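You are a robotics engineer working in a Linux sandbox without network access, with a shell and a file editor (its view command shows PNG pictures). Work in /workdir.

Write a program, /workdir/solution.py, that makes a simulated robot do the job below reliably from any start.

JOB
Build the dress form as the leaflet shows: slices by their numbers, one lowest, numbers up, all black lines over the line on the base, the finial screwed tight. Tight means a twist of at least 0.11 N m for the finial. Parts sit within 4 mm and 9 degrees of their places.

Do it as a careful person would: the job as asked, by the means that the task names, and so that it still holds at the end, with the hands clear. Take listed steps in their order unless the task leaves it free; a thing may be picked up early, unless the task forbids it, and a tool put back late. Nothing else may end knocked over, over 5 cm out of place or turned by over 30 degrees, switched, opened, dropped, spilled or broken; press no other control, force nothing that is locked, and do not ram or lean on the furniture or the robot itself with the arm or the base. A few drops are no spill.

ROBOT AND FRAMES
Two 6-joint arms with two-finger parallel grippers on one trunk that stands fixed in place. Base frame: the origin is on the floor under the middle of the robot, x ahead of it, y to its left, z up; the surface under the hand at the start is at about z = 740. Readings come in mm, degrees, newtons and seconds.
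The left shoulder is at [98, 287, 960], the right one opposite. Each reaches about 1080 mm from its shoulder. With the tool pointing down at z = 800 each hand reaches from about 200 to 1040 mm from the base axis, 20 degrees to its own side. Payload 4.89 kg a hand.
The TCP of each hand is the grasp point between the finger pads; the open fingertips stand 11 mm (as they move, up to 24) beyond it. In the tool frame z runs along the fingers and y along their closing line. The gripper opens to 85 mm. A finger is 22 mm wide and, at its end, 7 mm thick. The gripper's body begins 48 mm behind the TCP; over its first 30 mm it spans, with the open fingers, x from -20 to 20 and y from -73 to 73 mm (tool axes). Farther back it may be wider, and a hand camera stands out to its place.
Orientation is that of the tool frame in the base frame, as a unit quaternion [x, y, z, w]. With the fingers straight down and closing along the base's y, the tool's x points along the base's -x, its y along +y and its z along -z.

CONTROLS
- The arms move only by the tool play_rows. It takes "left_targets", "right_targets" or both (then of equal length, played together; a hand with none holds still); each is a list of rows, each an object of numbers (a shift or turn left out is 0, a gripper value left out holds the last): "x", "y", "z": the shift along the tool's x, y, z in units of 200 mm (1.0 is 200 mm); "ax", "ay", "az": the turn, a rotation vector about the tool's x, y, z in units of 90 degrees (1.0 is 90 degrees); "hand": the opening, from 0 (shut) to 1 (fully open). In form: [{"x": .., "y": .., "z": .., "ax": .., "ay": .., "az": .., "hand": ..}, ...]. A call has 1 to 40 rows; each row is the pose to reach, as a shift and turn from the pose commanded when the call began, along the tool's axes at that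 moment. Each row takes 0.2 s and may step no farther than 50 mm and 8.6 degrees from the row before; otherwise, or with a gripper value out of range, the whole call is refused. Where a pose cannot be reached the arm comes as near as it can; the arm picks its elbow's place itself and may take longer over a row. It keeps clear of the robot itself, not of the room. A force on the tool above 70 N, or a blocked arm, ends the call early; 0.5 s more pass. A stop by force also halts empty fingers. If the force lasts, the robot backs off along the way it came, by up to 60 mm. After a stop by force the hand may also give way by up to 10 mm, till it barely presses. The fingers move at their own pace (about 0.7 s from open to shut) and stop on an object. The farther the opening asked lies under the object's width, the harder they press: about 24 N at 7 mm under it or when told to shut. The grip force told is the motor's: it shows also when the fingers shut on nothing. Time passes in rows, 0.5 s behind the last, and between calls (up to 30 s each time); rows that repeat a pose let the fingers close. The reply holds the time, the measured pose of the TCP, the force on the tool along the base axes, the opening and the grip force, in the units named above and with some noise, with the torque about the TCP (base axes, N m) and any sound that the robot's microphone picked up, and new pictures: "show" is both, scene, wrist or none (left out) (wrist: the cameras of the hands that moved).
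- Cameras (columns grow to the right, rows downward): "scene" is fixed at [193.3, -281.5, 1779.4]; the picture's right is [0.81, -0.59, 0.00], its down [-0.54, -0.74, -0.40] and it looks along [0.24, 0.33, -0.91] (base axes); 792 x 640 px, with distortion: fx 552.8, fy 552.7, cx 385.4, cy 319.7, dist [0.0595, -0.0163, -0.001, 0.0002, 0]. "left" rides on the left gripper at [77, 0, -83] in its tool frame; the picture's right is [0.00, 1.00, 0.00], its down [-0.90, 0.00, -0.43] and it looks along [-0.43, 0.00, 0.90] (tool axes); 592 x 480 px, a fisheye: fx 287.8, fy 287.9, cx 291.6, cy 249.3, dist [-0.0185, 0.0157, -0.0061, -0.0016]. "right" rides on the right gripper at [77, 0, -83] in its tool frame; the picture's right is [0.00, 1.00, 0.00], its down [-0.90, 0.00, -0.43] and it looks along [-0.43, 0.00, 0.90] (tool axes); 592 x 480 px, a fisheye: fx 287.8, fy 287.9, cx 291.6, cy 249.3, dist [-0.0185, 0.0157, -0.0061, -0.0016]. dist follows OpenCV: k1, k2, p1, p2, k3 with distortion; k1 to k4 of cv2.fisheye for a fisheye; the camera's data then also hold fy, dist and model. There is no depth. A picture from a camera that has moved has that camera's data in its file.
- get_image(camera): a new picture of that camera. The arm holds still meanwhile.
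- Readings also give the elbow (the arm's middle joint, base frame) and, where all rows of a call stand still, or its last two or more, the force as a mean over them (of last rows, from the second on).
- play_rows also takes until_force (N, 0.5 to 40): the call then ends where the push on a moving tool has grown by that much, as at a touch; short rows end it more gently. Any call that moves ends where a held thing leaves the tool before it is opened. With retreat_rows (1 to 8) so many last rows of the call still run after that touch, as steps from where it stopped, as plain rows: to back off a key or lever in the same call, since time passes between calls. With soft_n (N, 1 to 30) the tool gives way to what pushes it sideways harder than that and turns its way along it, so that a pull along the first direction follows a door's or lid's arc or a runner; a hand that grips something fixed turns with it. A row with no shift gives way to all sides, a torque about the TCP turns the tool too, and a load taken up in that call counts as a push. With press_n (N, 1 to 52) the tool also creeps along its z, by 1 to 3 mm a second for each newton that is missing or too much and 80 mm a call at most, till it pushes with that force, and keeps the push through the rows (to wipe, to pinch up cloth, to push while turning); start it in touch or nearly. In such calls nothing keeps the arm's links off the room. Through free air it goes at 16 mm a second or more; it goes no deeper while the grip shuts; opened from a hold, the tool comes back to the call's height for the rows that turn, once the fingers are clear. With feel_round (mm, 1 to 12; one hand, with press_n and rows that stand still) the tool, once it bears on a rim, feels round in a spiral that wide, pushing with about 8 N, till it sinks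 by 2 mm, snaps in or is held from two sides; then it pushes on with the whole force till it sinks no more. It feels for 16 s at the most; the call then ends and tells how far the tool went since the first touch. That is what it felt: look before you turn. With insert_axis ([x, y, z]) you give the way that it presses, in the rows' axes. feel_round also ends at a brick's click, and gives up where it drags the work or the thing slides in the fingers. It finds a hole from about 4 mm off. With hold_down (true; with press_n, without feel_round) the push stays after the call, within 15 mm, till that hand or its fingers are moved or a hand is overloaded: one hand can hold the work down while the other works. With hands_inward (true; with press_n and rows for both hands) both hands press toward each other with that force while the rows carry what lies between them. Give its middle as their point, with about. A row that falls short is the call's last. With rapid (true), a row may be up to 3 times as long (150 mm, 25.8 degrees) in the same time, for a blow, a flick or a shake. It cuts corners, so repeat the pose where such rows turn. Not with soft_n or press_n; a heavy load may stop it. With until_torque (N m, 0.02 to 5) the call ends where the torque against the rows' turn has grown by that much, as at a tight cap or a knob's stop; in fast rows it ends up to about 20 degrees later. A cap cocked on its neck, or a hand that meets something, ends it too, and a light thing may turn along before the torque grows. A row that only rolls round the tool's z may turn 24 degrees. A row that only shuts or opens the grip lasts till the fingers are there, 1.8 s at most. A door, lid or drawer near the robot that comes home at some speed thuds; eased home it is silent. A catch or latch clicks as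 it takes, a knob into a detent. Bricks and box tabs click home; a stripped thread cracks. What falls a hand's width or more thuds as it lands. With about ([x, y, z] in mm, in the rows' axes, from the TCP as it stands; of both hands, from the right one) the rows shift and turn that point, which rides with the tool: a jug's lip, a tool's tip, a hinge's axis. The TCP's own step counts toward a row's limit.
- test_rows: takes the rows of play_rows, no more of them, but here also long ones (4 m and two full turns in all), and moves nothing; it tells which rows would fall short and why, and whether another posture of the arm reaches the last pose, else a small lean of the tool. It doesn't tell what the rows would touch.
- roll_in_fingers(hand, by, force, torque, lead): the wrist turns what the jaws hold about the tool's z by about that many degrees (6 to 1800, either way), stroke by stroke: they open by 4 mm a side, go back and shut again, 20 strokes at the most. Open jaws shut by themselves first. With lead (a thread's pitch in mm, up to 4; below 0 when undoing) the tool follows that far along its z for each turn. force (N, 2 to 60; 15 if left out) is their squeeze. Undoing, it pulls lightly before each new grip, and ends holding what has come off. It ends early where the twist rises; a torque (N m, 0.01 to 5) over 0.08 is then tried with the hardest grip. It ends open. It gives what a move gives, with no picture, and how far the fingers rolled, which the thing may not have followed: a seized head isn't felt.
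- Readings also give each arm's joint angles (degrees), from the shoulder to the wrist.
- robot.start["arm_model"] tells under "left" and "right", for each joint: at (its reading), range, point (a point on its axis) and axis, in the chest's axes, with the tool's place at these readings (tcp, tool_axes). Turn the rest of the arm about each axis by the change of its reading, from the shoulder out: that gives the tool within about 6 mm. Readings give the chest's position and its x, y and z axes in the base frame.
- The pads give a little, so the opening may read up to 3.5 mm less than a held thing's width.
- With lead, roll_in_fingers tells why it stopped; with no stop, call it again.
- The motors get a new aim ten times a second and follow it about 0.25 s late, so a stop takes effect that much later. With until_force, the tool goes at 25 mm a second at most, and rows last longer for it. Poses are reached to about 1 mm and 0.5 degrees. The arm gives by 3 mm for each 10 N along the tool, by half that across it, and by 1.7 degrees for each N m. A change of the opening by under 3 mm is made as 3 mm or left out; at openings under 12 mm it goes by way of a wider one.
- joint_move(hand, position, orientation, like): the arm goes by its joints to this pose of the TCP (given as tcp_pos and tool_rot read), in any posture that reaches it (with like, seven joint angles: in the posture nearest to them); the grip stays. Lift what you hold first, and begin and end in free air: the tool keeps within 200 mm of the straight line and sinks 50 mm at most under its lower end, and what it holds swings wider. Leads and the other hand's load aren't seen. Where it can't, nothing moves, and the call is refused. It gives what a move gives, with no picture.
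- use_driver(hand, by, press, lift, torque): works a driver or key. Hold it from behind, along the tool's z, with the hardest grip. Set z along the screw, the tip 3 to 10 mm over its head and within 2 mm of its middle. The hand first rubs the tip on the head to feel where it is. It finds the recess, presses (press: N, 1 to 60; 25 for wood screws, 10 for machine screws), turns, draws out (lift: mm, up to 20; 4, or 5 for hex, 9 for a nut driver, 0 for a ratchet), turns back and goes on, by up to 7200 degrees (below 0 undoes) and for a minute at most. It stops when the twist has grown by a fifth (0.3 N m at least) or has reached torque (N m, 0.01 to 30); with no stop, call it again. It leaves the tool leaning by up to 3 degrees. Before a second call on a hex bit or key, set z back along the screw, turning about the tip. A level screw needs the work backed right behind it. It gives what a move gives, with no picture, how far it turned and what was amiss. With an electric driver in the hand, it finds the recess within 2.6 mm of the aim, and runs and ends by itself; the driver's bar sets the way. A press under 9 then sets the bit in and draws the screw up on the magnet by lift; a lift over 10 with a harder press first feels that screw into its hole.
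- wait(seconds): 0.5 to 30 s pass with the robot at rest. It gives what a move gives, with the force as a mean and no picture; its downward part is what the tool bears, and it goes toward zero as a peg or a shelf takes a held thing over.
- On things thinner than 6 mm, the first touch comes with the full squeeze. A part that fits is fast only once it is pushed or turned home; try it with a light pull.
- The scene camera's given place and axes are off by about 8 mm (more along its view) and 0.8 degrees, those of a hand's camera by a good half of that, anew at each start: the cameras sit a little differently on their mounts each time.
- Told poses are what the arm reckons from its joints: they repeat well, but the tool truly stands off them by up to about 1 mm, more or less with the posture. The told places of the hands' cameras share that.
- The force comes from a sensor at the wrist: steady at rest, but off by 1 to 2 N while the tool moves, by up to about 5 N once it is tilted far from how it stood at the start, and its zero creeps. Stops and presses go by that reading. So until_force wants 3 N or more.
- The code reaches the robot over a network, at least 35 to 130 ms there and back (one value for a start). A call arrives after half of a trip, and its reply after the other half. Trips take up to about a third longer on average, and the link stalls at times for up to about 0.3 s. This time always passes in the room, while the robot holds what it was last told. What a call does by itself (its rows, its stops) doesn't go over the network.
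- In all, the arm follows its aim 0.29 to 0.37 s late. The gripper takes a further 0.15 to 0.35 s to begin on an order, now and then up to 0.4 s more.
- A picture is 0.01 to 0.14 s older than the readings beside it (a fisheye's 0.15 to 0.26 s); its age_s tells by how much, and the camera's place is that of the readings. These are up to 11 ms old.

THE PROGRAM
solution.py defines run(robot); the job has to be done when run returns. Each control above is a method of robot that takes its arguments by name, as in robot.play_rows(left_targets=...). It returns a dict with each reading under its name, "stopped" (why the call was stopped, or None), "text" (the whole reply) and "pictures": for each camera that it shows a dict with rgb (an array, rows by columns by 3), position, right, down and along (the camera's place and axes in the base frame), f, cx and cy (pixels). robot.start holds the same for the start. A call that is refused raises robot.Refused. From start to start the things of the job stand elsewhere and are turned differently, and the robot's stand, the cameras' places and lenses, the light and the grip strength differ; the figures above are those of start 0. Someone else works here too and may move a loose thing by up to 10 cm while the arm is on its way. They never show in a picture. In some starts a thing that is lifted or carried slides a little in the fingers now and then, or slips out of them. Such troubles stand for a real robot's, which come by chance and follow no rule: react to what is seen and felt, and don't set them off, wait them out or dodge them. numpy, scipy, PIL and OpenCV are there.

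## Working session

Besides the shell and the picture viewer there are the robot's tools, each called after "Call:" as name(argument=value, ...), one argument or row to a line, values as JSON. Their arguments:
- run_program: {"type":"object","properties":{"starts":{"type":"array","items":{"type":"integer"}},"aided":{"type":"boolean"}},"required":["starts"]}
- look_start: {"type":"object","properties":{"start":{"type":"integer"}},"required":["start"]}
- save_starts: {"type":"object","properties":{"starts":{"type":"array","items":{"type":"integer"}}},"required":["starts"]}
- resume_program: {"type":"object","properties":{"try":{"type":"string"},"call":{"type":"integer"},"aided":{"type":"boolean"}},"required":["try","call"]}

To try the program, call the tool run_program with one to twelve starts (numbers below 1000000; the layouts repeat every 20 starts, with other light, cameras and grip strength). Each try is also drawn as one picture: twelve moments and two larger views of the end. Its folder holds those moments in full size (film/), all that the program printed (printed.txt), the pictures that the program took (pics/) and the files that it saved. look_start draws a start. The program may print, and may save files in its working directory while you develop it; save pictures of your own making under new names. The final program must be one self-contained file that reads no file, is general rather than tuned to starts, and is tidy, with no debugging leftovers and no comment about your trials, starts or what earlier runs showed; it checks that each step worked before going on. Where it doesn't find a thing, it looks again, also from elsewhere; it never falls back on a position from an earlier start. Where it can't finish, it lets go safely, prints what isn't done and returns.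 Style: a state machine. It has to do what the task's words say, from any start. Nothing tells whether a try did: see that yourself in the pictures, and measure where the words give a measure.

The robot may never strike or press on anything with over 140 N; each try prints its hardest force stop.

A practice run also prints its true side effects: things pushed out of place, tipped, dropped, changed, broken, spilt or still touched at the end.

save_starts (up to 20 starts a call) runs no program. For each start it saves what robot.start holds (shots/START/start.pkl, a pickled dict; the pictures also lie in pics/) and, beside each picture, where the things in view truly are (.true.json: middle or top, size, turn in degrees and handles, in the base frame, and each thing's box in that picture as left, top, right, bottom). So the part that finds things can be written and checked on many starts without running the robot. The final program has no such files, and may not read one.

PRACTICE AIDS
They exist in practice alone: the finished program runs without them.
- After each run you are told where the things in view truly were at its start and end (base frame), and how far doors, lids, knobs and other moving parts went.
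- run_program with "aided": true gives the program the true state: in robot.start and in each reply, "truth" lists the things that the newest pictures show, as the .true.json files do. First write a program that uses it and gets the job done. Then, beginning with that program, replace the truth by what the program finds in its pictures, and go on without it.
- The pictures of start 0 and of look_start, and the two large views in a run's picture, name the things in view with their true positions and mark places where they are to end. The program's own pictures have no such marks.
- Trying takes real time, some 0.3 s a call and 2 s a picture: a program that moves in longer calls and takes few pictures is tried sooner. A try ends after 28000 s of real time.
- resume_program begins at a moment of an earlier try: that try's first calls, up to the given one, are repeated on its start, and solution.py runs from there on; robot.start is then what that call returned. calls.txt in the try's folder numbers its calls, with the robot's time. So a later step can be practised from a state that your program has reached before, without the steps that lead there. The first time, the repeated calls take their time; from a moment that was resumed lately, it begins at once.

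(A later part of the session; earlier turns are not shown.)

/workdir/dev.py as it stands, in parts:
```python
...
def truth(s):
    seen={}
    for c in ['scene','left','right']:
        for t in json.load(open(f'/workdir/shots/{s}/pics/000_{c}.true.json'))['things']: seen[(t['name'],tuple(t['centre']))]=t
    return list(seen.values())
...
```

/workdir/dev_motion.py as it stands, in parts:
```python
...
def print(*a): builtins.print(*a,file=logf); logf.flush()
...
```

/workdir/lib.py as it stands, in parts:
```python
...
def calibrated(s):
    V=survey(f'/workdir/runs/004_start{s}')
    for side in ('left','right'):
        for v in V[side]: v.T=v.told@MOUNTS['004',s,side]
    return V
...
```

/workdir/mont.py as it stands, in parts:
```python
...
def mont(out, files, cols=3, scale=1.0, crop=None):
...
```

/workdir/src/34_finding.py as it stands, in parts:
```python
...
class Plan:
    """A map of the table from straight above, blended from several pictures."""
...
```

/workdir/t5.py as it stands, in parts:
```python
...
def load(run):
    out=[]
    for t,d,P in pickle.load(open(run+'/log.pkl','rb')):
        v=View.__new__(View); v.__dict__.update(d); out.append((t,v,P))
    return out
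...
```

```bash
cd /workdir; cat src/34_finding.py src/40_kinematics.py src/42_gripper.py
```

```text
# ----------------------------------------------------------------------------- finding parts

MAT_HEIGHT = 8.0
TINTS = {"ball": "brown", "column": "brown", "plate": "brown", "finial": "brown", "dish": "brass", "cap": "brass"}


def is_slice(name):
    return name.startswith("slice")


def is_keyed(name):
    return name == "plate" or is_slice(name)


def tilt(T):
    return angle_between(T[:3, 2], UP)


def lowest(shape, T):
    return float(apply(T, shape.wall)[..., 2].min())


def best_views(views, point, count):
    """The pictures that show a place from nearest and most steeply."""
    around = point + np.array([[0, 0, 0], [15, 0, 0], [-15, 0, 0], [0, 15, 0], [0, -15, 0]])
    seeing = [view for view in views if view.sees(view.project(around)).all()]
    return sorted(seeing, key=lambda view: -(view.eye - point)[2] / np.linalg.norm(view.eye - point) ** 2.5)[:count]


class Plan:
    """A map of the table from straight above, blended from several pictures."""

    def __init__(self, views, centre, half, step=1.0):
        self.grid, self.step = level_grid(centre, half, step), step
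        total, weights = np.zeros(self.grid.shape, np.float32), np.zeros(self.grid.shape[:2], np.float32)
        for view in views:
            tones, valid = view.plan(self.grid)
            sight = np.float32(view.eye) - self.grid
            steep = sight[..., 2] / np.linalg.norm(sight, axis=2)
            inset = cv2.distanceTransform((valid & (steep > 0.55)).astype(np.uint8), cv2.DIST_L2, 3) * step
            weight = np.minimum(inset / 25, 1) ** 2 * steep ** 12 * (300 / sight[..., 2]) ** 2
            total += tones * weight[..., None]
            weights += weight
        self.valid = weights > 1e-5
        self.tones = total / np.maximum(weights, 1e-9)[..., None]
        self.tones[~self.valid] = 5.0
        self.red, self.yellow = self.tones[..., 0] - self.tones[..., 1], self.tones[..., 1] - self.tones[..., 2]

    def blurred(self, image, size):
        return cv2.GaussianBlur(image, (0, 0), size / self.step)

    def disc(self, diameter):
        return cv2.getStructuringElement(cv2.MORPH_ELLIPSE, (int(diameter / self.step) | 1,) * 2)

    def tinted(self, tint):
        if tint == "brown":
            return self.blurred(self.red - 0.55 * self.yellow, 1.5) > 0.085
        return (self.blurred(self.yellow, 1.5) > 0.52) & (self.blurred(self.red, 1.5) > 0.08)

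    def blobs(self, mask, thinnest):
        """Middle, area and long direction of each patch of a mask."""
        mask = cv2.morphologyEx(mask.astype(np.uint8), cv2.MORPH_CLOSE, self.disc(7))
        outlines = cv2.findContours(mask, cv2.RETR_EXTERNAL, cv2.CHAIN_APPROX_SIMPLE)[0]
        mask = cv2.morphologyEx(cv2.drawContours(mask, outlines, -1, 1, -1), cv2.MORPH_OPEN, self.disc(thinnest))
        count, labels = cv2.connectedComponents(mask)
        for label in range(1, count):
            points = self.grid[labels == label].astype(float)
            longest = np.linalg.eigh(np.cov(points[:, :2].T))[1][:, 1]
            yield points.mean(0), len(points) * self.step ** 2, azimuth(longest)

    def peaks(self, score, least, apart):
        """Cells where a score is highest within its surroundings, best first."""
        score = np.where(cv2.erode(self.valid.astype(np.uint8), self.disc(20)) > 0, score, 0).astype(np.float32)
        cells = np.argwhere((score >= cv2.dilate(score, self.disc(2 * apart))) & (score > least))
        return sorted(map(tuple, cells), key=lambda cell: -score[cell])

    def small_things(self):
        """Places where edges run in all directions, as round a small part and unlike along a rim."""
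        dx, dy = (cv2.Sobel(self.tones, -1, *order) / (8 * self.step) for order in ((1, 0), (0, 1)))
        size = np.sqrt((dx * dx + dy * dy).sum(2, keepdims=True)) + 0.03
        xx, yy, xy = (self.blurred((product / size ** 2).sum(2), 7) for product in (dx * dx, dy * dy, dx * dy))
        weaker = (xx + yy) / 2 - np.hypot((xx - yy) / 2, xy)
        return [self.grid[cell].astype(float) for cell in self.peaks(weaker, 0.03, 20)]

    def labels(self):
        """Poses at which the pattern of a slice's top shows: slot, white label and black line."""
        image = self.tones[..., 1:].mean(2)
        image -= self.blurred(image, 6)
        spots = level_grid((0, 0, 0), 27, self.step)
        kinds = list(product((1, 12), range(0, 360, 15)))
        best, choice = np.zeros_like(image), np.zeros(image.shape, int)
        for index, (number, yaw) in enumerate(kinds):
            x, y, (x0, x1, y0, y1) = spots @ heading(yaw), spots @ heading(yaw + 90), label_box(number)
            label = (x > x0) & (x < x1) & (y > y0) & (y < y1)
            digits = (np.abs(x - (x0 + x1) / 2) < 0.22 * (x1 - x0)) & (np.abs(y) < 0.7 * y1)
            slot = (np.abs(x) < SLOT_LENGTH / 2) & (np.abs(y) < SLOT_WIDTH / 2)
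            line = (np.abs(x) < 1.5) & (y < -5) & (y > -y1 - 9)
            pattern = np.float32(0.5 * label - 0.6 * digits - 0.6 * slot - line)
            pattern = self.blurred(pattern, 0.9) - self.blurred(pattern, 6)
            score = cv2.filter2D(image, -1, pattern / np.linalg.norm(pattern))
            choice[score > best] = index
            best = np.maximum(best, score)
        best /= np.sqrt(cv2.filter2D(image ** 2, -1, np.float32(self.disc(44))) + 1.5 / self.step ** 2)
        if DEBUG: print('labels', [round(float(best[c]), 2) for c in self.peaks(best, 0.25, 20)])
        return [(kinds[choice[cell]][0], pose(self.grid[cell] - SLICE_HEIGHT * UP, turn(UP, kinds[choice[cell]][1])))
                for cell in self.peaks(best, 0.3, 20)[:24]]


STROKES = {  # the digits' pen strokes in tenths of a millimetre, as x y pairs
    "0": [(0, 52, -22, 40, -31, 0, -22, -40, 0, -52, 22, -40, 31, 0, 22, 40, 0, 52)],
    "1": [(-30, 31, 5, 53, 5, -51), (-30, -51, 36, -51)],
    "2": [(-29, 32, -20, 48, 0, 53, 20, 47, 29, 28, 20, 6, -15, -23, -31, -51, 33, -51)],
    "3": [(-29, 34, -18, 49, 2, 53, 22, 46, 28, 28, 18, 9, -5, 3, 20, -4, 31, -25, 22, -45, 0, -51, -21, -46, -31, -32)],
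    "4": [(21, -52, 21, 53, 12, 53, -38, -20, -38, -26, 40, -26)],
    "5": [(28, 51, -25, 51, -29, 0, 0, 11, 23, 4, 33, -20, 24, -44, 0, -52, -21, -47, -31, -34)],
    "6": [(25, 39, 15, 50, 0, 52, -21, 40, -30, 0, -22, -39, 0, -50, 22, -42, 30, -20, 22, 1, 3, 8, -26, -7)],
    "7": [(-32, 51, 32, 51, 2, 0, -12, -52)],
    "8": [(0, 3, -22, 11, -28, 30, -19, 48, 0, 53, 19, 48, 28, 30, 22, 11, -23, -6, -31, -26, -22, -46, 0, -52, 22, -46,
           31, -26, 23, -6, 0, 3)],
    "9": [(-25, -39, -15, -50, 0, -52, 21, -40, 30, 0, 22, 39, 0, 50, -22, 42, -30, 20, -22, -1, -3, -8, 26, 7)],
    ".": [(0, -43, 0, -47)],
}


@lru_cache(maxsize=None)
def label_picture(number):
    """A number as it stands on its label, in cells of half a millimetre."""
    text = f"{number}." if number in (6, 9) else str(number)
    size, places = (0.73, (-35, 35)) if number > 9 else (1.0, (-23, 47) if "." in text else (0,))
    ink = np.zeros((160, 180), np.uint8)
    for sign, place in zip(text, places):
        lines = [np.int32(np.reshape(stroke, (-1, 2)) * [size, -size] + [90 + place, 80]) for stroke in STROKES[sign]]
        cv2.polylines(ink, lines, False, 255, int(21 * size))
    return -cv2.GaussianBlur(cv2.resize(np.float32(ink), (36, 32), interpolation=cv2.INTER_AREA), (0, 0), 1.1)


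def read_label(number, T, views):
    """How well the label of a slice at this pose shows the number (a correlation)."""
    x0, x1, y0, y1 = label_box(number)
    scale = (x1 - x0) / 17.25
    xs, ys = (x0 + x1) / 2 + (np.arange(32) - 15.5) * scale / 2, (13.5 - np.arange(28)) * scale / 2
    cells = apply(T, np.stack(np.broadcast_arrays(xs[None], ys[:, None], SLICE_HEIGHT), -1))
    seen = sum(np.exp(view.plan(cells)[0].mean(2)) for view in views)
    return float(cv2.matchTemplate(label_picture(number), np.float32(seen), cv2.TM_CCOEFF_NORMED).max())


def find_slices(names, plan, views, known):
    """Poses and supports of those slices whose labels show in the plan."""
    choices = []
    for size, T in plan.labels():
        near = best_views(views, apply(T, SLICE_HEIGHT * UP), 4)
        if not near or covered(apply(T, SLICE_HEIGHT * UP), known):
            continue
        T, quality = max((fit(Shape([(11.9, 0.1), (12, 0.1)], SHAPES[f"slice {size}"].marks), shifted(T, dz * UP), near,
                              (3, 2, 1, 1), (5, 5, 5, 8, 8, 8)) for dz in (-4, 2)), key=lambda result: result[1])
        if quality < 0.2:
            continue
        readings = {number: read_label(number, T, near[:2]) for number in range(1, 13)}
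        if DEBUG: print(T[:3,3], round(quality,2), [(n, round(readings[n], 2)) for n in sorted(readings, key=readings.get)[-2:]])
        for number in sorted(readings, key=readings.get)[-3:]:
            if readings[number] > max(0.5, max(readings.values()) - 0.12):
                placed, quality = fit(SHAPES[f"slice {number}"], T, near, (2, 1, 1))
                choices.append((read_label(number, placed, near[:2]) + quality, f"slice {number}", placed, quality))
    return [choice for choice in choices if choice[3] > 0.25]


def resting_poses(name, direction):
    """Ways in which a part may lie: upright, upside down, or, if it is round and tall, on its side."""
    if is_slice(name):
        return [turn(UP, yaw) @ turn([1, 0, 0], 180) for yaw in range(0, 360, 30)]
    upright = [turn(UP, direction)] + [turn(heading(a), 20) @ turn(UP, direction) for a in range(0, 360, 90)]
    if name in ("plate", "dish", "cap"):
        return upright + [turn(UP, direction) @ turn([1, 0, 0], 180)]
    lying = [turn(heading(a), {"ball": 72, "finial": 77}.get(name, 90)) for a in range(0, 360, 30)]
    return upright + lying + ([turn([1, 0, 0], 180)] if name == "column" else [])


def fit_anyhow(name, spot, direction, views, table):
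    """The best pose of a part near a spot, however it lies, and its support."""
    shape, tries = SHAPES[name], []
    for R, floor in product(resting_poses(name, direction), (table + 1, table + MAT_HEIGHT)):
        T = pose(spot - R @ shape.middle, R)
        tries.append(fit(shape, shifted(T, (floor - lowest(shape, T)) * UP), views[:3], (6, 3), (8, 8, 2, 8, 8, 8)))
    tries = [fit(shape, T, views, (3, 2, 1, 1)) for T, _ in sorted(tries, key=lambda result: -result[1])[:5]]
    return max(((T, quality - 0.05 * max(0, abs(lowest(shape, T) - table - 4) - 6)) for T, quality in tries),
               key=lambda result: result[1])


def covered(point, things):
    """Whether a place of the table lies under or at the edge of one of these (shape, pose) pairs."""
    column = point + np.arange(-20, 30, 4)[:, None] * UP
    return any(shape.contains(apply(inverse(T), column), 6).any() for shape, T in things)


def find_parts(names, views, room, centre, half):
    """Look for the named parts in an area of the table; returns the poses of those found."""
    plan = Plan(views, (*centre[:2], room.table + 17), half)
    known, found = room.things(without=names), {}

    def take(choices):
        for _, name, T, _ in sorted(choices, key=lambda choice: -choice[0]):
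            if name not in found and not covered(apply(T, SHAPES[name].middle), known):
                known.append((SHAPES[name], T))
                if name in names:
                    found[name] = T

    def tried(name, spot, direction):
        near = best_views(views, spot, 5)
        if near and room.holds(spot) and not covered(spot, known):
            T, quality = fit_anyhow(name, spot, direction, near, room.table)
            if DEBUG: print(name, spot, round(quality, 2), round(tilt(T)))
            if quality > 0.3:
                yield quality, name, T, quality

    if any(map(is_slice, names)):
        take(find_slices(names, plan, views, known))
    for tint in ("brown", "brass"):
        take([choice for spot, area, direction in plan.blobs(plan.tinted(tint), 13) for name in names
              if TINTS.get(name) == tint and 0.35 < area / (4 * SHAPES[name].radius * SHAPES[name].rings[:, 2].max()) < 1.8
              for choice in tried(name, spot, direction)])
    missing = [name for name in names if name not in found]
    if 0 < len(missing) <= 3:
        spots = [spot for spot in plan.small_things() if room.holds(spot) and not covered(spot, known)][:8]
        take([choice for spot in spots for name in missing for choice in tried(name, spot, 0)])
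    return found


# ----------------------------------------------------------------------------- arm kinematics

class Kinematics:
    """Closed-form model of one arm with its elbow up and its wrist as it stands at the start.

    The arms mirror each other, so the left one is solved as the right one in a mirrored room.
    """

    def __init__(self, side, start):
        model = start["arm_model"][side]
        points = np.array(model["point"]) + start["chest position"]
        self.mirror = np.array([1.0, -1.0 if side == "left" else 1.0, 1.0])
        self.root = points[0] * self.mirror
        across = np.array(model["axis"][1])
        self.offset = abs((points[5] - points[0]) @ across)
        self.upper = float(np.linalg.norm(np.cross(points[3] - points[0], across)))
        self.fore = float(np.linalg.norm(points[4] - points[3]))
        self.link = abs((points[6] - points[5]) @ model["axis"][5])
        self.reach = float(np.linalg.norm(np.cross(np.array(model["tcp"]) + start["chest position"] - points[5],
                                                   model["axis"][5])))
        self.limits = np.delete(np.array(model["range"]), 2, axis=0)

    def solve(self, T):
        """Joint angles and the corners of the arm from shoulder to wrist, or None out of reach."""
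        x, z = T[:3, 0] * self.mirror, T[:3, 2] * self.mirror
        wrist = T[:3, 3] * self.mirror - self.reach * z
        d = wrist - self.root
        if np.hypot(d[0], d[1]) < self.offset + 60:
            return None
        q1 = azimuth(d) - np.degrees(np.arcsin(self.offset / np.hypot(d[0], d[1])))
        out, across = heading(q1), heading(q1 + 90)
        axis = unit(np.cross(z, across))
        knuckle = wrist - self.link * axis
        end = knuckle - self.offset * across
        span = np.linalg.norm(end - self.root)
        cosine = (span ** 2 - self.upper ** 2 - self.fore ** 2) / (2 * self.upper * self.fore)
        if abs(cosine) >= 1:
            return None
        q3 = np.arccos(cosine)
        q2 = (np.arctan2((end - self.root) @ out, end[2] - self.root[2])
              - np.arctan2(self.fore * np.sin(q3), self.upper + self.fore * cosine))
        elbow = self.root + self.upper * (np.sin(q2) * out + np.cos(q2) * UP)
        q4 = np.degrees(q2 + q3 - np.arctan2(-axis[2], axis @ out))
        q5 = angle_between(z, across)
        q6 = np.degrees(np.arctan2(np.cross(-axis, x) @ z, -axis @ x))
        joints = np.array([q1, np.degrees(q2), np.degrees(q3), q4, q5, q6])
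        shoulder = self.offset * across
        corners = np.array([self.root + shoulder, elbow + shoulder, elbow, end, knuckle, wrist])
        return joints, corners * self.mirror

    def slack(self, joints):
        """Degrees left before a joint's end, a stretched elbow or a straight wrist."""
        ends = np.minimum(joints - self.limits[:, 0], self.limits[:, 1] - joints).min()
        return float(min(ends, joints[2] - 15, joints[4] - 12, 165 - joints[4]))

    def between(self, A, B, share):
        """The pose part way from A to B, rolling the way round that the last joint allows."""
        za, zb = A[:3, 2], B[:3, 2]
        bend = Rotation.from_matrix(swing(za, zb)).as_rotvec()
        T = pose(A[:3, 3] + share * (B[:3, 3] - A[:3, 3]), Rotation.from_rotvec(bend * share).as_matrix() @ A[:3, :3])
        rest = (swing(za, zb) @ A[:3, :3]).T @ B[:3, :3]
        roll = azimuth(rest[:, 0])
        first, last, unrolled = self.solve(A), self.solve(B), self.solve(pose(B[:3, 3], swing(za, zb) @ A[:3, :3]))
        if first and last and unrolled:
            carried = first[0][5] + wrapped(unrolled[0][5] - first[0][5])
            roll += 360 * round(((last[0][5] - carried) * self.mirror[1] - roll) / 360)
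        return T @ pose(rotation=turn(UP, roll * share))


# ----------------------------------------------------------------------------- the gripper (tool frame, mm)

FULL_OPENING = 85.0
PAD_HALF_WIDTH = 11.0


def fingertip(width):
    """How far the fingertips stand beyond the TCP at this opening."""
    return np.sqrt(57.0 ** 2 - ((width - 11.8) / 2) ** 2) - 32.7


def prism(x0, x1, corners, spacing=11.0):
    """Points on the edges of a polygon in y and z that is drawn out along x."""
    corners = np.array(corners, float)
    rim = np.concatenate([np.linspace(a, b, int(np.linalg.norm(b - a) / spacing) + 1, endpoint=False)
                          for a, b in zip(corners, np.roll(corners, -1, 0))])
    return np.array([(x, y, z) for x in np.linspace(x0, x1, int((x1 - x0) / 18) + 2) for y, z in rim])


@lru_cache(maxsize=None)
def gripper_pieces(width):
    """Convex pieces of the gripper at an opening: two fingers, two linkages, palm, rear box and camera."""
    tip, y = fingertip(width), width / 2
    finger = prism(-PAD_HALF_WIDTH, PAD_HALF_WIDTH, [(y, tip), (y + 7, tip), (y + 13, tip - 6), (y + 13, tip - 38),
                                                     (y, tip - 38)])
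    linkage = prism(-18, 18, [(y, tip - 38), (y + 31, tip - 44), (68, -78), (64, -92), (8, -80)], 16)
    other = np.array([1, -1, 1])
    return (finger, finger * other, linkage, linkage * other,
            prism(-15, 15, [(-22, -48), (22, -48), (40, -80), (-40, -80)], 16),
            prism(-55, -29, [(-22, -82), (22, -82), (22, -118), (-22, -118)], 16),
            prism(58, 94, [(-17, -84), (17, -84), (17, -113), (-17, -113)], 18))
```

```bash
cd /workdir; cat head_dev.py mk.sh dev_motion.py exp.py lib.py t9.py
```

```text
import numpy as np, cv2, time, pickle
from functools import cached_property, lru_cache
from itertools import combinations, product
from scipy.spatial.transform import Rotation
#!/bin/sh
cat head_dev.py src/[1-4]*.py dev_motion.py ${1:-exp.py} > solution.py
class Hand:
    def __init__(self, robot, side):
        self.robot, self.side = robot, side
        self.kin = Kinematics(side, robot.start)
        self.take(robot.start); self.aim = self.T
    def take(self, r):
        self.reply = r
        self.T = pose(r[self.side + "_tcp_pos"], Rotation.from_quat(r[self.side + "_tool_rot"]).as_matrix())
        self.force=np.array(r[self.side+'_force']); self.width=r[self.side+'_grip_width']
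    def rows_to(self, A, B, pace=1.0):
        fine = [self.kin.between(A, B, s) for s in np.linspace(0, 1, 13)]
        cost = np.cumsum([0] + [max(d / 46, a / 8.0) for d, a in (gap(a, b) for a, b in zip(fine, fine[1:]))]) / pace
        if cost[-1] < 1e-3: return [B]
        for n in range(1, 200):
            steps = np.minimum(1, 0.34 * np.minimum(np.arange(n) + 1.5, np.arange(n)[::-1] + 0.6))
            if steps.sum() >= cost[-1]: break
        shares = np.interp(np.cumsum(steps) / steps.sum() * cost[-1], cost, np.linspace(0, 1, 13))
        return [self.kin.between(A, B, s) for s in shares]
    def play(self, poses, opening=None, **k):
        while poses:
            n = 0
            while n < min(40, len(poses)) and gap(self.aim, poses[n])[1] < 170: n += 1
            rows = []
            for P in poses[:n]:
                D = inverse(self.aim) @ P
                v = [*(D[:3, 3] / 200), *(Rotation.from_matrix(D[:3, :3]).as_rotvec(degrees=True) / 90)]
                row = dict(zip(("x", "y", "z", "ax", "ay", "az"), map(float, v)))
                if opening is not None: row["hand"] = float(opening / 85)
                rows.append(row)
            last=poses[n-1]; poses = poses[n:]; first=self.aim
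            self.take(self.robot.play_rows(**{self.side + "_targets": rows}, **k))
            self.aim=last
            if self.reply["stopped"]:
                print('stopped', self.reply["stopped"])
                if "row's line" in self.reply["stopped"]:
                    d=unit(last[:3,3]-first[:3,3]); self.aim=shifted(first,d*((self.T[:3,3]-first[:3,3])@d))
                else: self.aim=self.T
                break
    def err(self):
        return np.round(np.concatenate([self.T[:3,3]-self.aim[:3,3],Rotation.from_matrix(self.T[:3,:3]@self.aim[:3,:3].T).as_rotvec(degrees=True)]),2)
    def move(self, *goals, opening=None, pace=1.0, hold=1, **k):
        poses, A = [], self.aim
        for B in goals:
            poses += self.rows_to(A, B, pace); A = B
        self.play(poses + [A] * hold, opening, **k)
        print(self.side, np.round(self.aim[:3, 3],1), 'err', self.err(), 'F',self.force,'w',self.width,self.reply[self.side+'_finger_force'],len(poses), self.reply['clock'])
    def pic(self, cam=None):
        return self.robot.get_image(camera=cam or self.side)['pictures'][cam or self.side]
def view_pose(target, toward, lean, distance, off=25.0):
    R = tool_axes(toward, lean); a = np.radians(off)
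    return pose(np.array(target, float) - R @ (np.array([77, 0, -83]) + distance * np.array([-np.sin(a), 0, np.cos(a)])), R)
import builtins
logf=open('log.txt','w')
np.set_printoptions(precision=2,suppress=True,linewidth=200)
def print(*a): builtins.print(*a,file=logf); logf.flush()
def look(h,M):
    v=View(h.pic()); v.T=v.told@M; v.tool=h.T
    for piece in gripper_pieces(round(h.width))[:5]: v.hide(apply(h.T,piece))
    v.hidden=cv2.dilate(v.hidden,np.ones((7,7)))
    return v
def grasp(az,lean,width,low=1.5,y=0,x=0):
    R=tool_axes(az,lean); corner=R@np.array([-11,0,fingertip(width)])
    return pose(np.array([0,y,low])-corner-heading(az)*x,R)
def vec(T): return np.concatenate([T[:3,3],Rotation.from_matrix(T[:3,:3]).as_rotvec(degrees=True)])
def squashed(sh,k,yc):
    r=sh.rings.copy(); r[:,2]*=k; r[:,3]*=k; m=sh.marks.copy(); m[:,[1,4]]*=k
    return Shape([tuple(x) for x in r],m)
def run(robot):
    L,R=Hand(robot,'left'),Hand(robot,'right'); log=[]
    M=pickle.load(open('/workdir/tmp/mounts.pkl','rb'))['005',0,'left']
    R.move(pose([400,-330,1150],tool_axes(180,0)))
    sh=SHAPES['slice 9']; P=pose([405.94,315.23,748],turn(UP,-91))
    G=grasp(0,55,49,1.5,-3.3,-2)
    A=P@G
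    L.move(pose([450,400,1000],tool_axes(-91,55)),shifted(A,[0,0,40]),opening=68,hold=2)
    v=look(L,M); P,s=fit(sh,P,[v],spread=(5,5,.3,.3,.3,5)); print('part',vec(P),s); log.append(('pre',v,P))
    A=P@G
    L.move(shifted(A,[0,0,6])); L.move(A,until_force=4)
    def seen(T,tag):
        v=look(L,M); r=[(*fit(squashed(sh,k,0),T,[v]),k) for k in np.arange(0.84,1.01,0.02)]
        P,s,k=max(r,key=lambda a:a[1]); print(tag,'k',round(k,2),vec(inverse(T)@P),round(s,2)); log.append((tag,v,P)); return P,v
    for w in (54,51,48,45,42,35,45,48,60,47):
        print('ASK',w); L.move(L.aim,opening=w,hold=0); L.move(L.aim,hold=2); P2,v=seen(P,'grip')
    H=inverse(L.T)@P2
    L.move(shifted(L.aim,[0,0,60]))
    P,v=seen(L.T@H,'lift'); H=inverse(L.T)@P
    B=pose([507.3,42.9,740],turn(UP,11))
    def at(x,y,z): return B@pose([x,y,z])@inverse(H)
    def survey():
        nonlocal B,H
        L.move(at(0,0,ROD_TOP+6),at(-55,0,ROD_TOP+3),hold=2)
        P,v=seen(L.T@H,'hover'); H=inverse(L.T)@P
        v.hide(apply(P,sh.wall.reshape(-1,3)))
        B2,s=fit(ROD_END,B,[v],(3,2,1,1),spread=(5,5,.05,.01,.01,.3),pivot=np.array([0,0,265])); print('rod',vec(B2),s); log.append(('rod',v,B2))
        B=pose([*B2[:2,3],740],turn(UP,azimuth(B2[:3,0])))
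    L.move(shifted(L.aim,[0,0,260]),at(0,0,ROD_TOP+30))
    for dx,dy in ((0,1.5),(0,0),(0,0),(0,0),(1.5,0),(-1.5,0)):
        survey()
        print('TRY',dx,dy)
        L.move(at(dx,dy,ROD_TOP+4)); L.move(at(dx,dy,ROD_TOP+1.5),hold=0)
        print(' rel',vec(inverse(B)@L.T@H))
        L.move(at(dx,dy,ROD_TOP-30),until_force=3,hold=0)
        print(' rel',vec(inverse(B)@L.T@H))
        seen(L.T@H,' after')
        L.move(at(dx,dy,ROD_TOP+6),pace=0.2)
    survey()
    print('FEEL')
    L.move(at(0,1.5,ROD_TOP+4));L.move(at(0,1.5,ROD_TOP+.5),hold=0)
    L.take(robot.play_rows(left_targets=[{}],press_n=5,feel_round=3,insert_axis=list(map(float,-L.aim[2,:3])))); print(L.reply['text']); L.aim=L.T
    print(' rel',vec(inverse(B)@L.T@H)); seen(L.T@H,' after')
    if (inverse(B)@L.T@H)[2,3]<ROD_TOP-3:
        L.move(at(0,0,120),pace=0.4); L.move(at(0,0,30),pace=0.4); L.move(at(0,0,10),until_force=3)
        seen(L.T@H,' seat'); print(' rel',vec(inverse(B)@L.T@H))
        L.move(L.aim,opening=65,hold=0); L.move(L.aim@pose([0,0,-80]))
    for t,v,P in log: v.__dict__.pop('tones',None)
    pickle.dump([(t,v.__dict__,P) for t,v,P in log],open('log.pkl','wb'))
import glob
exec(open('/workdir/head_dev.py').read())
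for _f in sorted(glob.glob('/workdir/src/[1-4]*.py')): exec(compile(open(_f).read(),_f,'exec'))
from dev import *
def vec(T): return np.concatenate([T[:3,3],Rotation.from_matrix(T[:3,:3]).as_rotvec(degrees=True)])
def survey(run):
    V={'left':[],'right':[],'scene':[]}
    for f in sorted(glob.glob(run+'/pics/*.png')):
        c=f.split('_')[-1][:-4]; v=View(loadpic(f)); v.file=f
        if c!='scene': v.hidden[295:,:215]=1; v.hidden[295:,375:]=1; v.hidden[415:]=1
        V[c].append(v)
    return V
np.set_printoptions(precision=2,suppress=True,linewidth=160)
import os
MOUNTS=pickle.load(open('/workdir/tmp/mounts.pkl','rb'))
def calibrated(s):
    V=survey(f'/workdir/runs/004_start{s}')
    for side in ('left','right'):
        for v in V[side]: v.T=v.told@MOUNTS['004',s,side]
    return V
def closeups(s):
    out=[]
    for t,c,p,r in pickle.load(open(f'/workdir/runs/005_start{s}/log.pkl','rb')):
        v=View(p); v.T=v.told@MOUNTS['005',s,c]; v.hidden[295:,:215]=1; v.hidden[295:,375:]=1; v.hidden[415:]=1; out.append((t,v))
    return out
def overlay(v,things,c,mm=30,size=330,dots=True):
    c=np.array(c,float); uv=v.project(c); d=np.linalg.norm(c-v.eye); h=mm/d*v.focal[0]; k=size/2/h
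    M=np.array([[k,0,size/2-uv[0]*k],[0,k,size/2-uv[1]*k]])
    rgb=v.rgb[:,:,::-1].copy(); rgb[v.hidden>0,2]=np.maximum(rgb[v.hidden>0,2],90)
    im=cv2.warpAffine(rgb,M,(size,size),flags=cv2.INTER_CUBIC)
    im=(255*(im/255.)**0.7).astype(np.uint8)
    for sh,T in things:
        P=apply(T,sh.edges(apply(inverse(T),v.eye))[0])
        for p in (v.project(P)-uv)*k+size/2: cv2.circle(im,(int(p[0]*16),int(p[1]*16)),16,(0,255,0),-1,cv2.LINE_AA,4)
    return im
def tilt(T): return angle_between(T[:3,2],UP)
from lib import *
import lib,sys
lib.DEBUG=len(sys.argv)==2
class R:
    table=740
    def things(s,without): return [(BASE,pose([*s.b[:2],740]))]
    def holds(s,p): return -255<p[0]-s.b[0]<200
ims=[]
for s in map(int,sys.argv[1:]):
    V=calibrated(s); tr=truth(s); r=R(); r.b=b=np.array(tr[0]['centre']); views=V['left'][1:]+V['right'][1:]
    t0=time.time(); F=find_parts(list(SHAPES),views,r,b+[-30,0,0],(250,520)); t1=time.time()-t0
    tr=json.load(open(f'shots/{s}/pics/000_scene.true.json'))['things']
    bad=[]
    for n,T in F.items():
        c=apply(T,SHAPES[n].middle); t=min(truth(s),key=lambda t:np.linalg.norm(c-t['centre'])); d=np.linalg.norm(c-t['centre'])
        if d<25:
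            size=2*SHAPES[n].radius
            if d>5 or abs(tilt(T)-t['tilt'])>3 or abs(size-t['size'][0])>3: bad.append((n,round(d,1),round(tilt(T)),t['tilt'],t['size']))
    print(s,round(t1,1),'missing',[n for n in SHAPES if n not in F],bad,{n:round(tilt(F[n])) for n in ('neck','cap','finial') if n in F})
    pickle.dump(F,open(f'tmp/found{s}.pkl','wb'))
```

```bash
cd /workdir; cat dev.py mont.py z.py; ls runs runs/004_start0 runs/004_start0/pics shots/0 shots/0/pics; python3 -c "
import json
for s in (0,3):
  t=json.load(open(f'shots/{s}/pics/000_scene.true.json'))
  print(t.keys())
  for x in t['things']: print(x)
"
```

```text
import json, pickle, glob, numpy as np, cv2
from mont import mont
def loadpic(f):
    p=json.load(open(f[:-4]+'.json')); p['rgb']=cv2.imread(f)[:,:,::-1].copy(); return p
def start(s): return pickle.load(open(f'/workdir/shots/{s}/start.pkl','rb'))
def truth(s):
    seen={}
    for c in ['scene','left','right']:
        for t in json.load(open(f'/workdir/shots/{s}/pics/000_{c}.true.json'))['things']: seen[(t['name'],tuple(t['centre']))]=t
    return list(seen.values())
def proj(p,P):
    R=np.array([p['right'],p['down'],p['along']]); c=(P-np.array(p['position']))@R.T
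    x,y,z=c[...,0],c[...,1],c[...,2]; d=p['dist']
    if p['model']=='fisheye':
        r=np.hypot(x,y)+1e-9; t=np.arctan2(r,z); t2=t*t
        s=t*(1+t2*(d[0]+t2*(d[1]+t2*(d[2]+t2*d[3]))))/r; u,v=x*s,y*s
        u=np.where(t<1.15,u,-9)
    else:
        z=np.maximum(z,1e-3); x=x/z;y=y/z; r2=np.minimum(x*x+y*y,2); s=1+r2*(d[0]+r2*(d[1]+r2*d[4]))
        u=x*s+2*d[2]*x*y+d[3]*(r2+2*x*x); v=y*s+d[2]*(r2+2*y*y)+2*d[3]*x*y
    return np.stack([p['f']*u+p['cx'],p['fy']*v+p['cy']],-1)
def ortho(p,x0,x1,y0,y1,z,res):
    xs=np.arange(x1,x0,-res); ys=np.arange(y1,y0,-res)
    P=np.stack(np.broadcast_arrays(xs[:,None],ys[None],z),-1).astype(float); uv=proj(p,P).astype(np.float32)
    return cv2.remap(p['rgb'],uv[...,0],uv[...,1],cv2.INTER_LINEAR)
import sys, cv2, numpy as np
def mont(out, files, cols=3, scale=1.0, crop=None):
    ims=[]
    for f in files:
        im=cv2.imread(f) if isinstance(f,str) else f
        if crop: im=im[crop[1]:crop[3],crop[0]:crop[2]]
        if scale!=1: im=cv2.resize(im,None,fx=scale,fy=scale,interpolation=cv2.INTER_CUBIC if scale>1 else cv2.INTER_AREA)
        im=im.copy()
        if isinstance(f,str): cv2.putText(im,f.split('/')[-1][:-4],(4,im.shape[0]-6),0,0.5,(0,255,255),1)
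        ims.append(im)
    h=max(i.shape[0] for i in ims); w=max(i.shape[1] for i in ims)
    rows=(len(ims)+cols-1)//cols
    M=np.zeros((rows*h,cols*w,3),np.uint8)
    for k,i in enumerate(ims): M[k//cols*h:k//cols*h+i.shape[0],k%cols*w:k%cols*w+i.shape[1]]=i
    cv2.imwrite(out,M)
if __name__=='__main__':
    import argparse
    a=argparse.ArgumentParser(); a.add_argument('out'); a.add_argument('files',nargs='+'); a.add_argument('-c',type=int,default=3); a.add_argument('-s',type=float,default=1); a.add_argument('--crop',type=int,nargs=4)
    a=a.parse_args(); mont(a.out,a.files,a.c,a.s,a.crop)
import sys,cv2,numpy as np
from mont import mont
# z.py out half scale cols file:x:y ...
out,half,sc,cols=sys.argv[1],int(sys.argv[2]),float(sys.argv[3]),int(sys.argv[4])
ims=[]
for a in sys.argv[5:]:
    f,x,y=a.split(':'); im=cv2.imread(f); x,y=int(x),int(y)
    im=cv2.copyMakeBorder(im,half,half,half,half,0)
    ims.append(cv2.resize(im[y:y+2*half,x:x+2*half],None,fx=sc,fy=sc,interpolation=cv2.INTER_CUBIC))
mont(out,ims,cols)
runs:
002_start3
003_start0
004_start0
004_start1
004_start10
004_start11
004_start14
004_start15
004_start16
004_start2
004_start3
004_start4
004_start7
004_start8
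005_start0
005_start20
006_start0
007_start0
008_start0

runs/004_start0:
calls.txt
film
film.png
pics
printed.txt
solution.py

runs/004_start0/pics:
000_left.json
000_left.png
000_right.json
000_right.png
000_scene.json
000_scene.png
002_left.json
002_left.png
005_right.json
005_right.png
006_scene.json
006_scene.png
008_left.json
008_left.png
010_left.json
010_left.png
013_left.json
013_left.png
015_left.json
015_left.png
018_left.json
018_left.png
020_left.json
020_left.png
023_left.json
023_left.png
027_right.json
027_right.png
029_right.json
029_right.png
032_right.json
032_right.png
034_right.json
034_right.png
037_right.json
037_right.png
039_right.json
039_right.png
042_right.json
042_right.png
044_scene.json
044_scene.png

shots/0:
pics
start.pkl

shots/0/pics:
000_left.json
000_left.png
000_left.true.json
000_right.json
000_right.png
000_right.true.json
000_scene.json
000_scene.png
000_scene.true.json
dict_keys(['time_s', 'things'])
{'name': 'dress form base', 'centre': [508.0, 43.0, 875.0], 'size': [116.0, 116.0, 270.0], 'yaw': 11.0, 'tilt': 0, 'foot_top_z': [740.0, 1010.0], 'box': [387, 261, 445, 357]}
{'name': 'stem ball', 'centre': [383.0, -166.0, 762.0], 'size': [35.0, 35.0, 28.0], 'yaw': 92.0, 'tilt': 0, 'foot_top_z': [748.0, 776.0], 'box': [421, 440, 441, 459]}
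{'name': 'pin dish', 'centre': [617.0, 302.0, 751.0], 'size': [57.0, 57.0, 12.0], 'yaw': -160.0, 'tilt': 12, 'foot_top_z': [737.0, 764.0], 'box': [371, 203, 397, 225]}
{'name': 'stem column', 'centre': [425.0, 190.0, 765.0], 'size': [28.0, 28.0, 35.0], 'yaw': 7.0, 'tilt': 0, 'foot_top_z': [748.0, 783.0], 'box': [333, 284, 347, 304]}
{'name': 'hip plate', 'centre': [492.0, -144.0, 752.0], 'size': [70.0, 44.0, 9.0], 'yaw': 82.0, 'tilt': 0, 'foot_top_z': [748.0, 757.0], 'box': [454, 389, 485, 425]}
{'name': 'body slice', 'centre': [456.0, -354.0, 754.0], 'size': [76.0, 50.0, 12.0], 'yaw': -44.0, 'tilt': 0, 'foot_top_z': [748.0, 760.0], 'box': [510, 499, 551, 532]}
{'name': 'body slice', 'centre': [315.0, 314.0, 754.0], 'size': [76.0, 50.0, 12.0], 'yaw': -165.0, 'tilt': 0, 'foot_top_z': [748.0, 760.0], 'box': [246, 265, 279, 297]}
{'name': 'body slice', 'centre': [337.0, -82.0, 752.0], 'size': [74.0, 49.0, 12.0], 'yaw': 90.0, 'tilt': 10, 'foot_top_z': [740.0, 765.0], 'box': [368, 410, 401, 446]}
{'name': 'body slice', 'centre': [407.0, 415.0, 754.0], 'size': [68.0, 45.0, 12.0], 'yaw': -98.0, 'tilt': 0, 'foot_top_z': [748.0, 760.0], 'box': [263, 214, 288, 240]}
{'name': 'body slice', 'centre': [511.0, 264.0, 754.0], 'size': [59.0, 40.0, 12.0], 'yaw': 31.0, 'tilt': 0, 'foot_top_z': [748.0, 760.0], 'box': [344, 239, 365, 263]}
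{'name': 'body slice', 'centre': [305.0, -384.0, 754.0], 'size': [54.0, 36.0, 12.0], 'yaw': -74.0, 'tilt': 0, 'foot_top_z': [748.0, 760.0], 'box': [461, 573, 493, 605]}
{'name': 'body slice', 'centre': [309.0, 405.0, 754.0], 'size': [59.0, 40.0, 12.0], 'yaw': 127.0, 'tilt': 0, 'foot_top_z': [748.0, 760.0], 'box': [223, 242, 251, 262]}
{'name': 'body slice', 'centre': [397.0, -234.0, 754.0], 'size': [65.0, 48.0, 12.0], 'yaw': -93.0, 'tilt': 0, 'foot_top_z': [748.0, 760.0], 'box': [446, 458, 478, 495]}
{'name': 'body slice', 'centre': [402.0, 315.0, 754.0], 'size': [68.0, 51.0, 12.0], 'yaw': -91.0, 'tilt': 0, 'foot_top_z': [748.0, 760.0], 'box': [284, 244, 312, 273]}
{'name': 'body slice', 'centre': [318.0, -239.0, 754.0], 'size': [71.0, 50.0, 12.0], 'yaw': -84.0, 'tilt': 0, 'foot_top_z': [748.0, 760.0], 'box': [410, 487, 447, 527]}
{'name': 'body slice', 'centre': [501.0, 429.0, 754.0], 'size': [78.0, 44.0, 12.0], 'yaw': -180.0, 'tilt': 0, 'foot_top_z': [748.0, 760.0], 'box': [292, 189, 324, 213]}
dict_keys(['time_s', 'things'])
{'name': 'dress form base', 'centre': [489.0, -95.0, 875.0], 'size': [116.0, 116.0, 270.0], 'yaw': -87.0, 'tilt': 0, 'foot_top_z': [740.0, 1010.0], 'box': [326, 153, 416, 378]}
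{'name': 'stem ball', 'centre': [354.0, -285.0, 762.0], 'size': [35.0, 35.0, 28.0], 'yaw': -91.0, 'tilt': 0, 'foot_top_z': [748.0, 776.0], 'box': [499, 303, 524, 328]}
{'name': 'pin dish', 'centre': [465.0, 175.0, 754.0], 'size': [57.0, 57.0, 12.0], 'yaw': -68.0, 'tilt': 0, 'foot_top_z': [748.0, 760.0], 'box': [250, 431, 309, 468]}
{'name': 'stem column', 'centre': [384.0, 1.0, 761.0], 'size': [28.0, 28.0, 35.0], 'yaw': 29.0, 'tilt': 18, 'foot_top_z': [738.0, 784.0], 'box': [406, 372, 432, 406]}
{'name': 'hip plate', 'centre': [466.0, -275.0, 752.0], 'size': [70.0, 44.0, 9.0], 'yaw': 75.0, 'tilt': 0, 'foot_top_z': [748.0, 757.0], 'box': [416, 304, 454, 324]}
{'name': 'body slice', 'centre': [399.0, -477.0, 754.0], 'size': [76.0, 50.0, 12.0], 'yaw': 33.0, 'tilt': 0, 'foot_top_z': [748.0, 760.0], 'box': [492, 274, 537, 289]}
{'name': 'body slice', 'centre': [280.0, 157.0, 754.0], 'size': [76.0, 50.0, 12.0], 'yaw': -81.0, 'tilt': 0, 'foot_top_z': [748.0, 760.0], 'box': [434, 455, 491, 510]}
{'name': 'body slice', 'centre': [273.0, -262.0, 754.0], 'size': [74.0, 49.0, 12.0], 'yaw': 121.0, 'tilt': 0, 'foot_top_z': [748.0, 760.0], 'box': [543, 321, 584, 347]}
{'name': 'body slice', 'centre': [340.0, 315.0, 752.0], 'size': [68.0, 45.0, 12.0], 'yaw': -178.0, 'tilt': 18, 'foot_top_z': [739.0, 766.0], 'box': [284, 538, 367, 597]}
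{'name': 'body slice', 'centre': [435.0, 95.0, 754.0], 'size': [59.0, 40.0, 12.0], 'yaw': -177.0, 'tilt': 0, 'foot_top_z': [748.0, 760.0], 'box': [316, 408, 370, 436]}
{'name': 'body slice', 'centre': [286.0, -490.0, 754.0], 'size': [54.0, 36.0, 12.0], 'yaw': -84.0, 'tilt': 0, 'foot_top_z': [748.0, 760.0], 'box': [573, 279, 596, 296]}
{'name': 'body slice', 'centre': [269.0, 256.0, 754.0], 'size': [59.0, 40.0, 12.0], 'yaw': -84.0, 'tilt': 0, 'foot_top_z': [748.0, 760.0], 'box': [411, 516, 464, 571]}
{'name': 'body slice', 'centre': [367.0, -362.0, 754.0], 'size': [65.0, 48.0, 12.0], 'yaw': 168.0, 'tilt': 0, 'foot_top_z': [748.0, 760.0], 'box': [496, 294, 537, 312]}
{'name': 'body slice', 'centre': [352.0, 163.0, 754.0], 'size': [68.0, 51.0, 12.0], 'yaw': -87.0, 'tilt': 0, 'foot_top_z': [748.0, 760.0], 'box': [358, 444, 416, 490]}
{'name': 'body slice', 'centre': [277.0, -390.0, 754.0], 'size': [71.0, 50.0, 12.0], 'yaw': -84.0, 'tilt': 0, 'foot_top_z': [748.0, 760.0], 'box': [560, 295, 595, 317]}
{'name': 'body slice', 'centre': [440.0, 267.0, 754.0], 'size': [78.0, 44.0, 12.0], 'yaw': -33.0, 'tilt': 0, 'foot_top_z': [748.0, 760.0], 'box': [220, 477, 281, 531]}
```

View /workdir/shots/0/pics/000_scene.png

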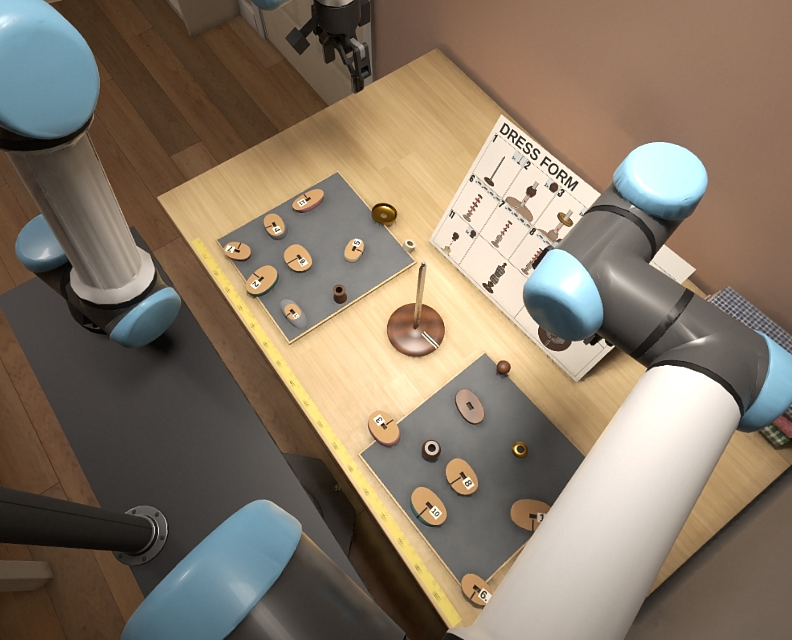

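```bash
cd /workdir; python3 - <<'E'
from lib import *
ims=[]
for s in (0,1,2,3,4,7,8,10,11,14,15,16):
    V=calibrated(s); tr=truth(s); b=np.array(tr[0]['centre'])
    P=Plan(V['left']+V['right'],(b[0]+40,b[1],748),(340,640),2.0)
    im=np.clip(np.exp(P.tones)-12,0,255).astype(np.uint8)[::-1,::-1,::-1].copy()
    cv2.putText(im,str(s),(5,20),0,.7,(0,0,255),2)
    ims.append(im)
mont('pics/a.png',ims,3,0.95)
E
```

```text
(no output)
```

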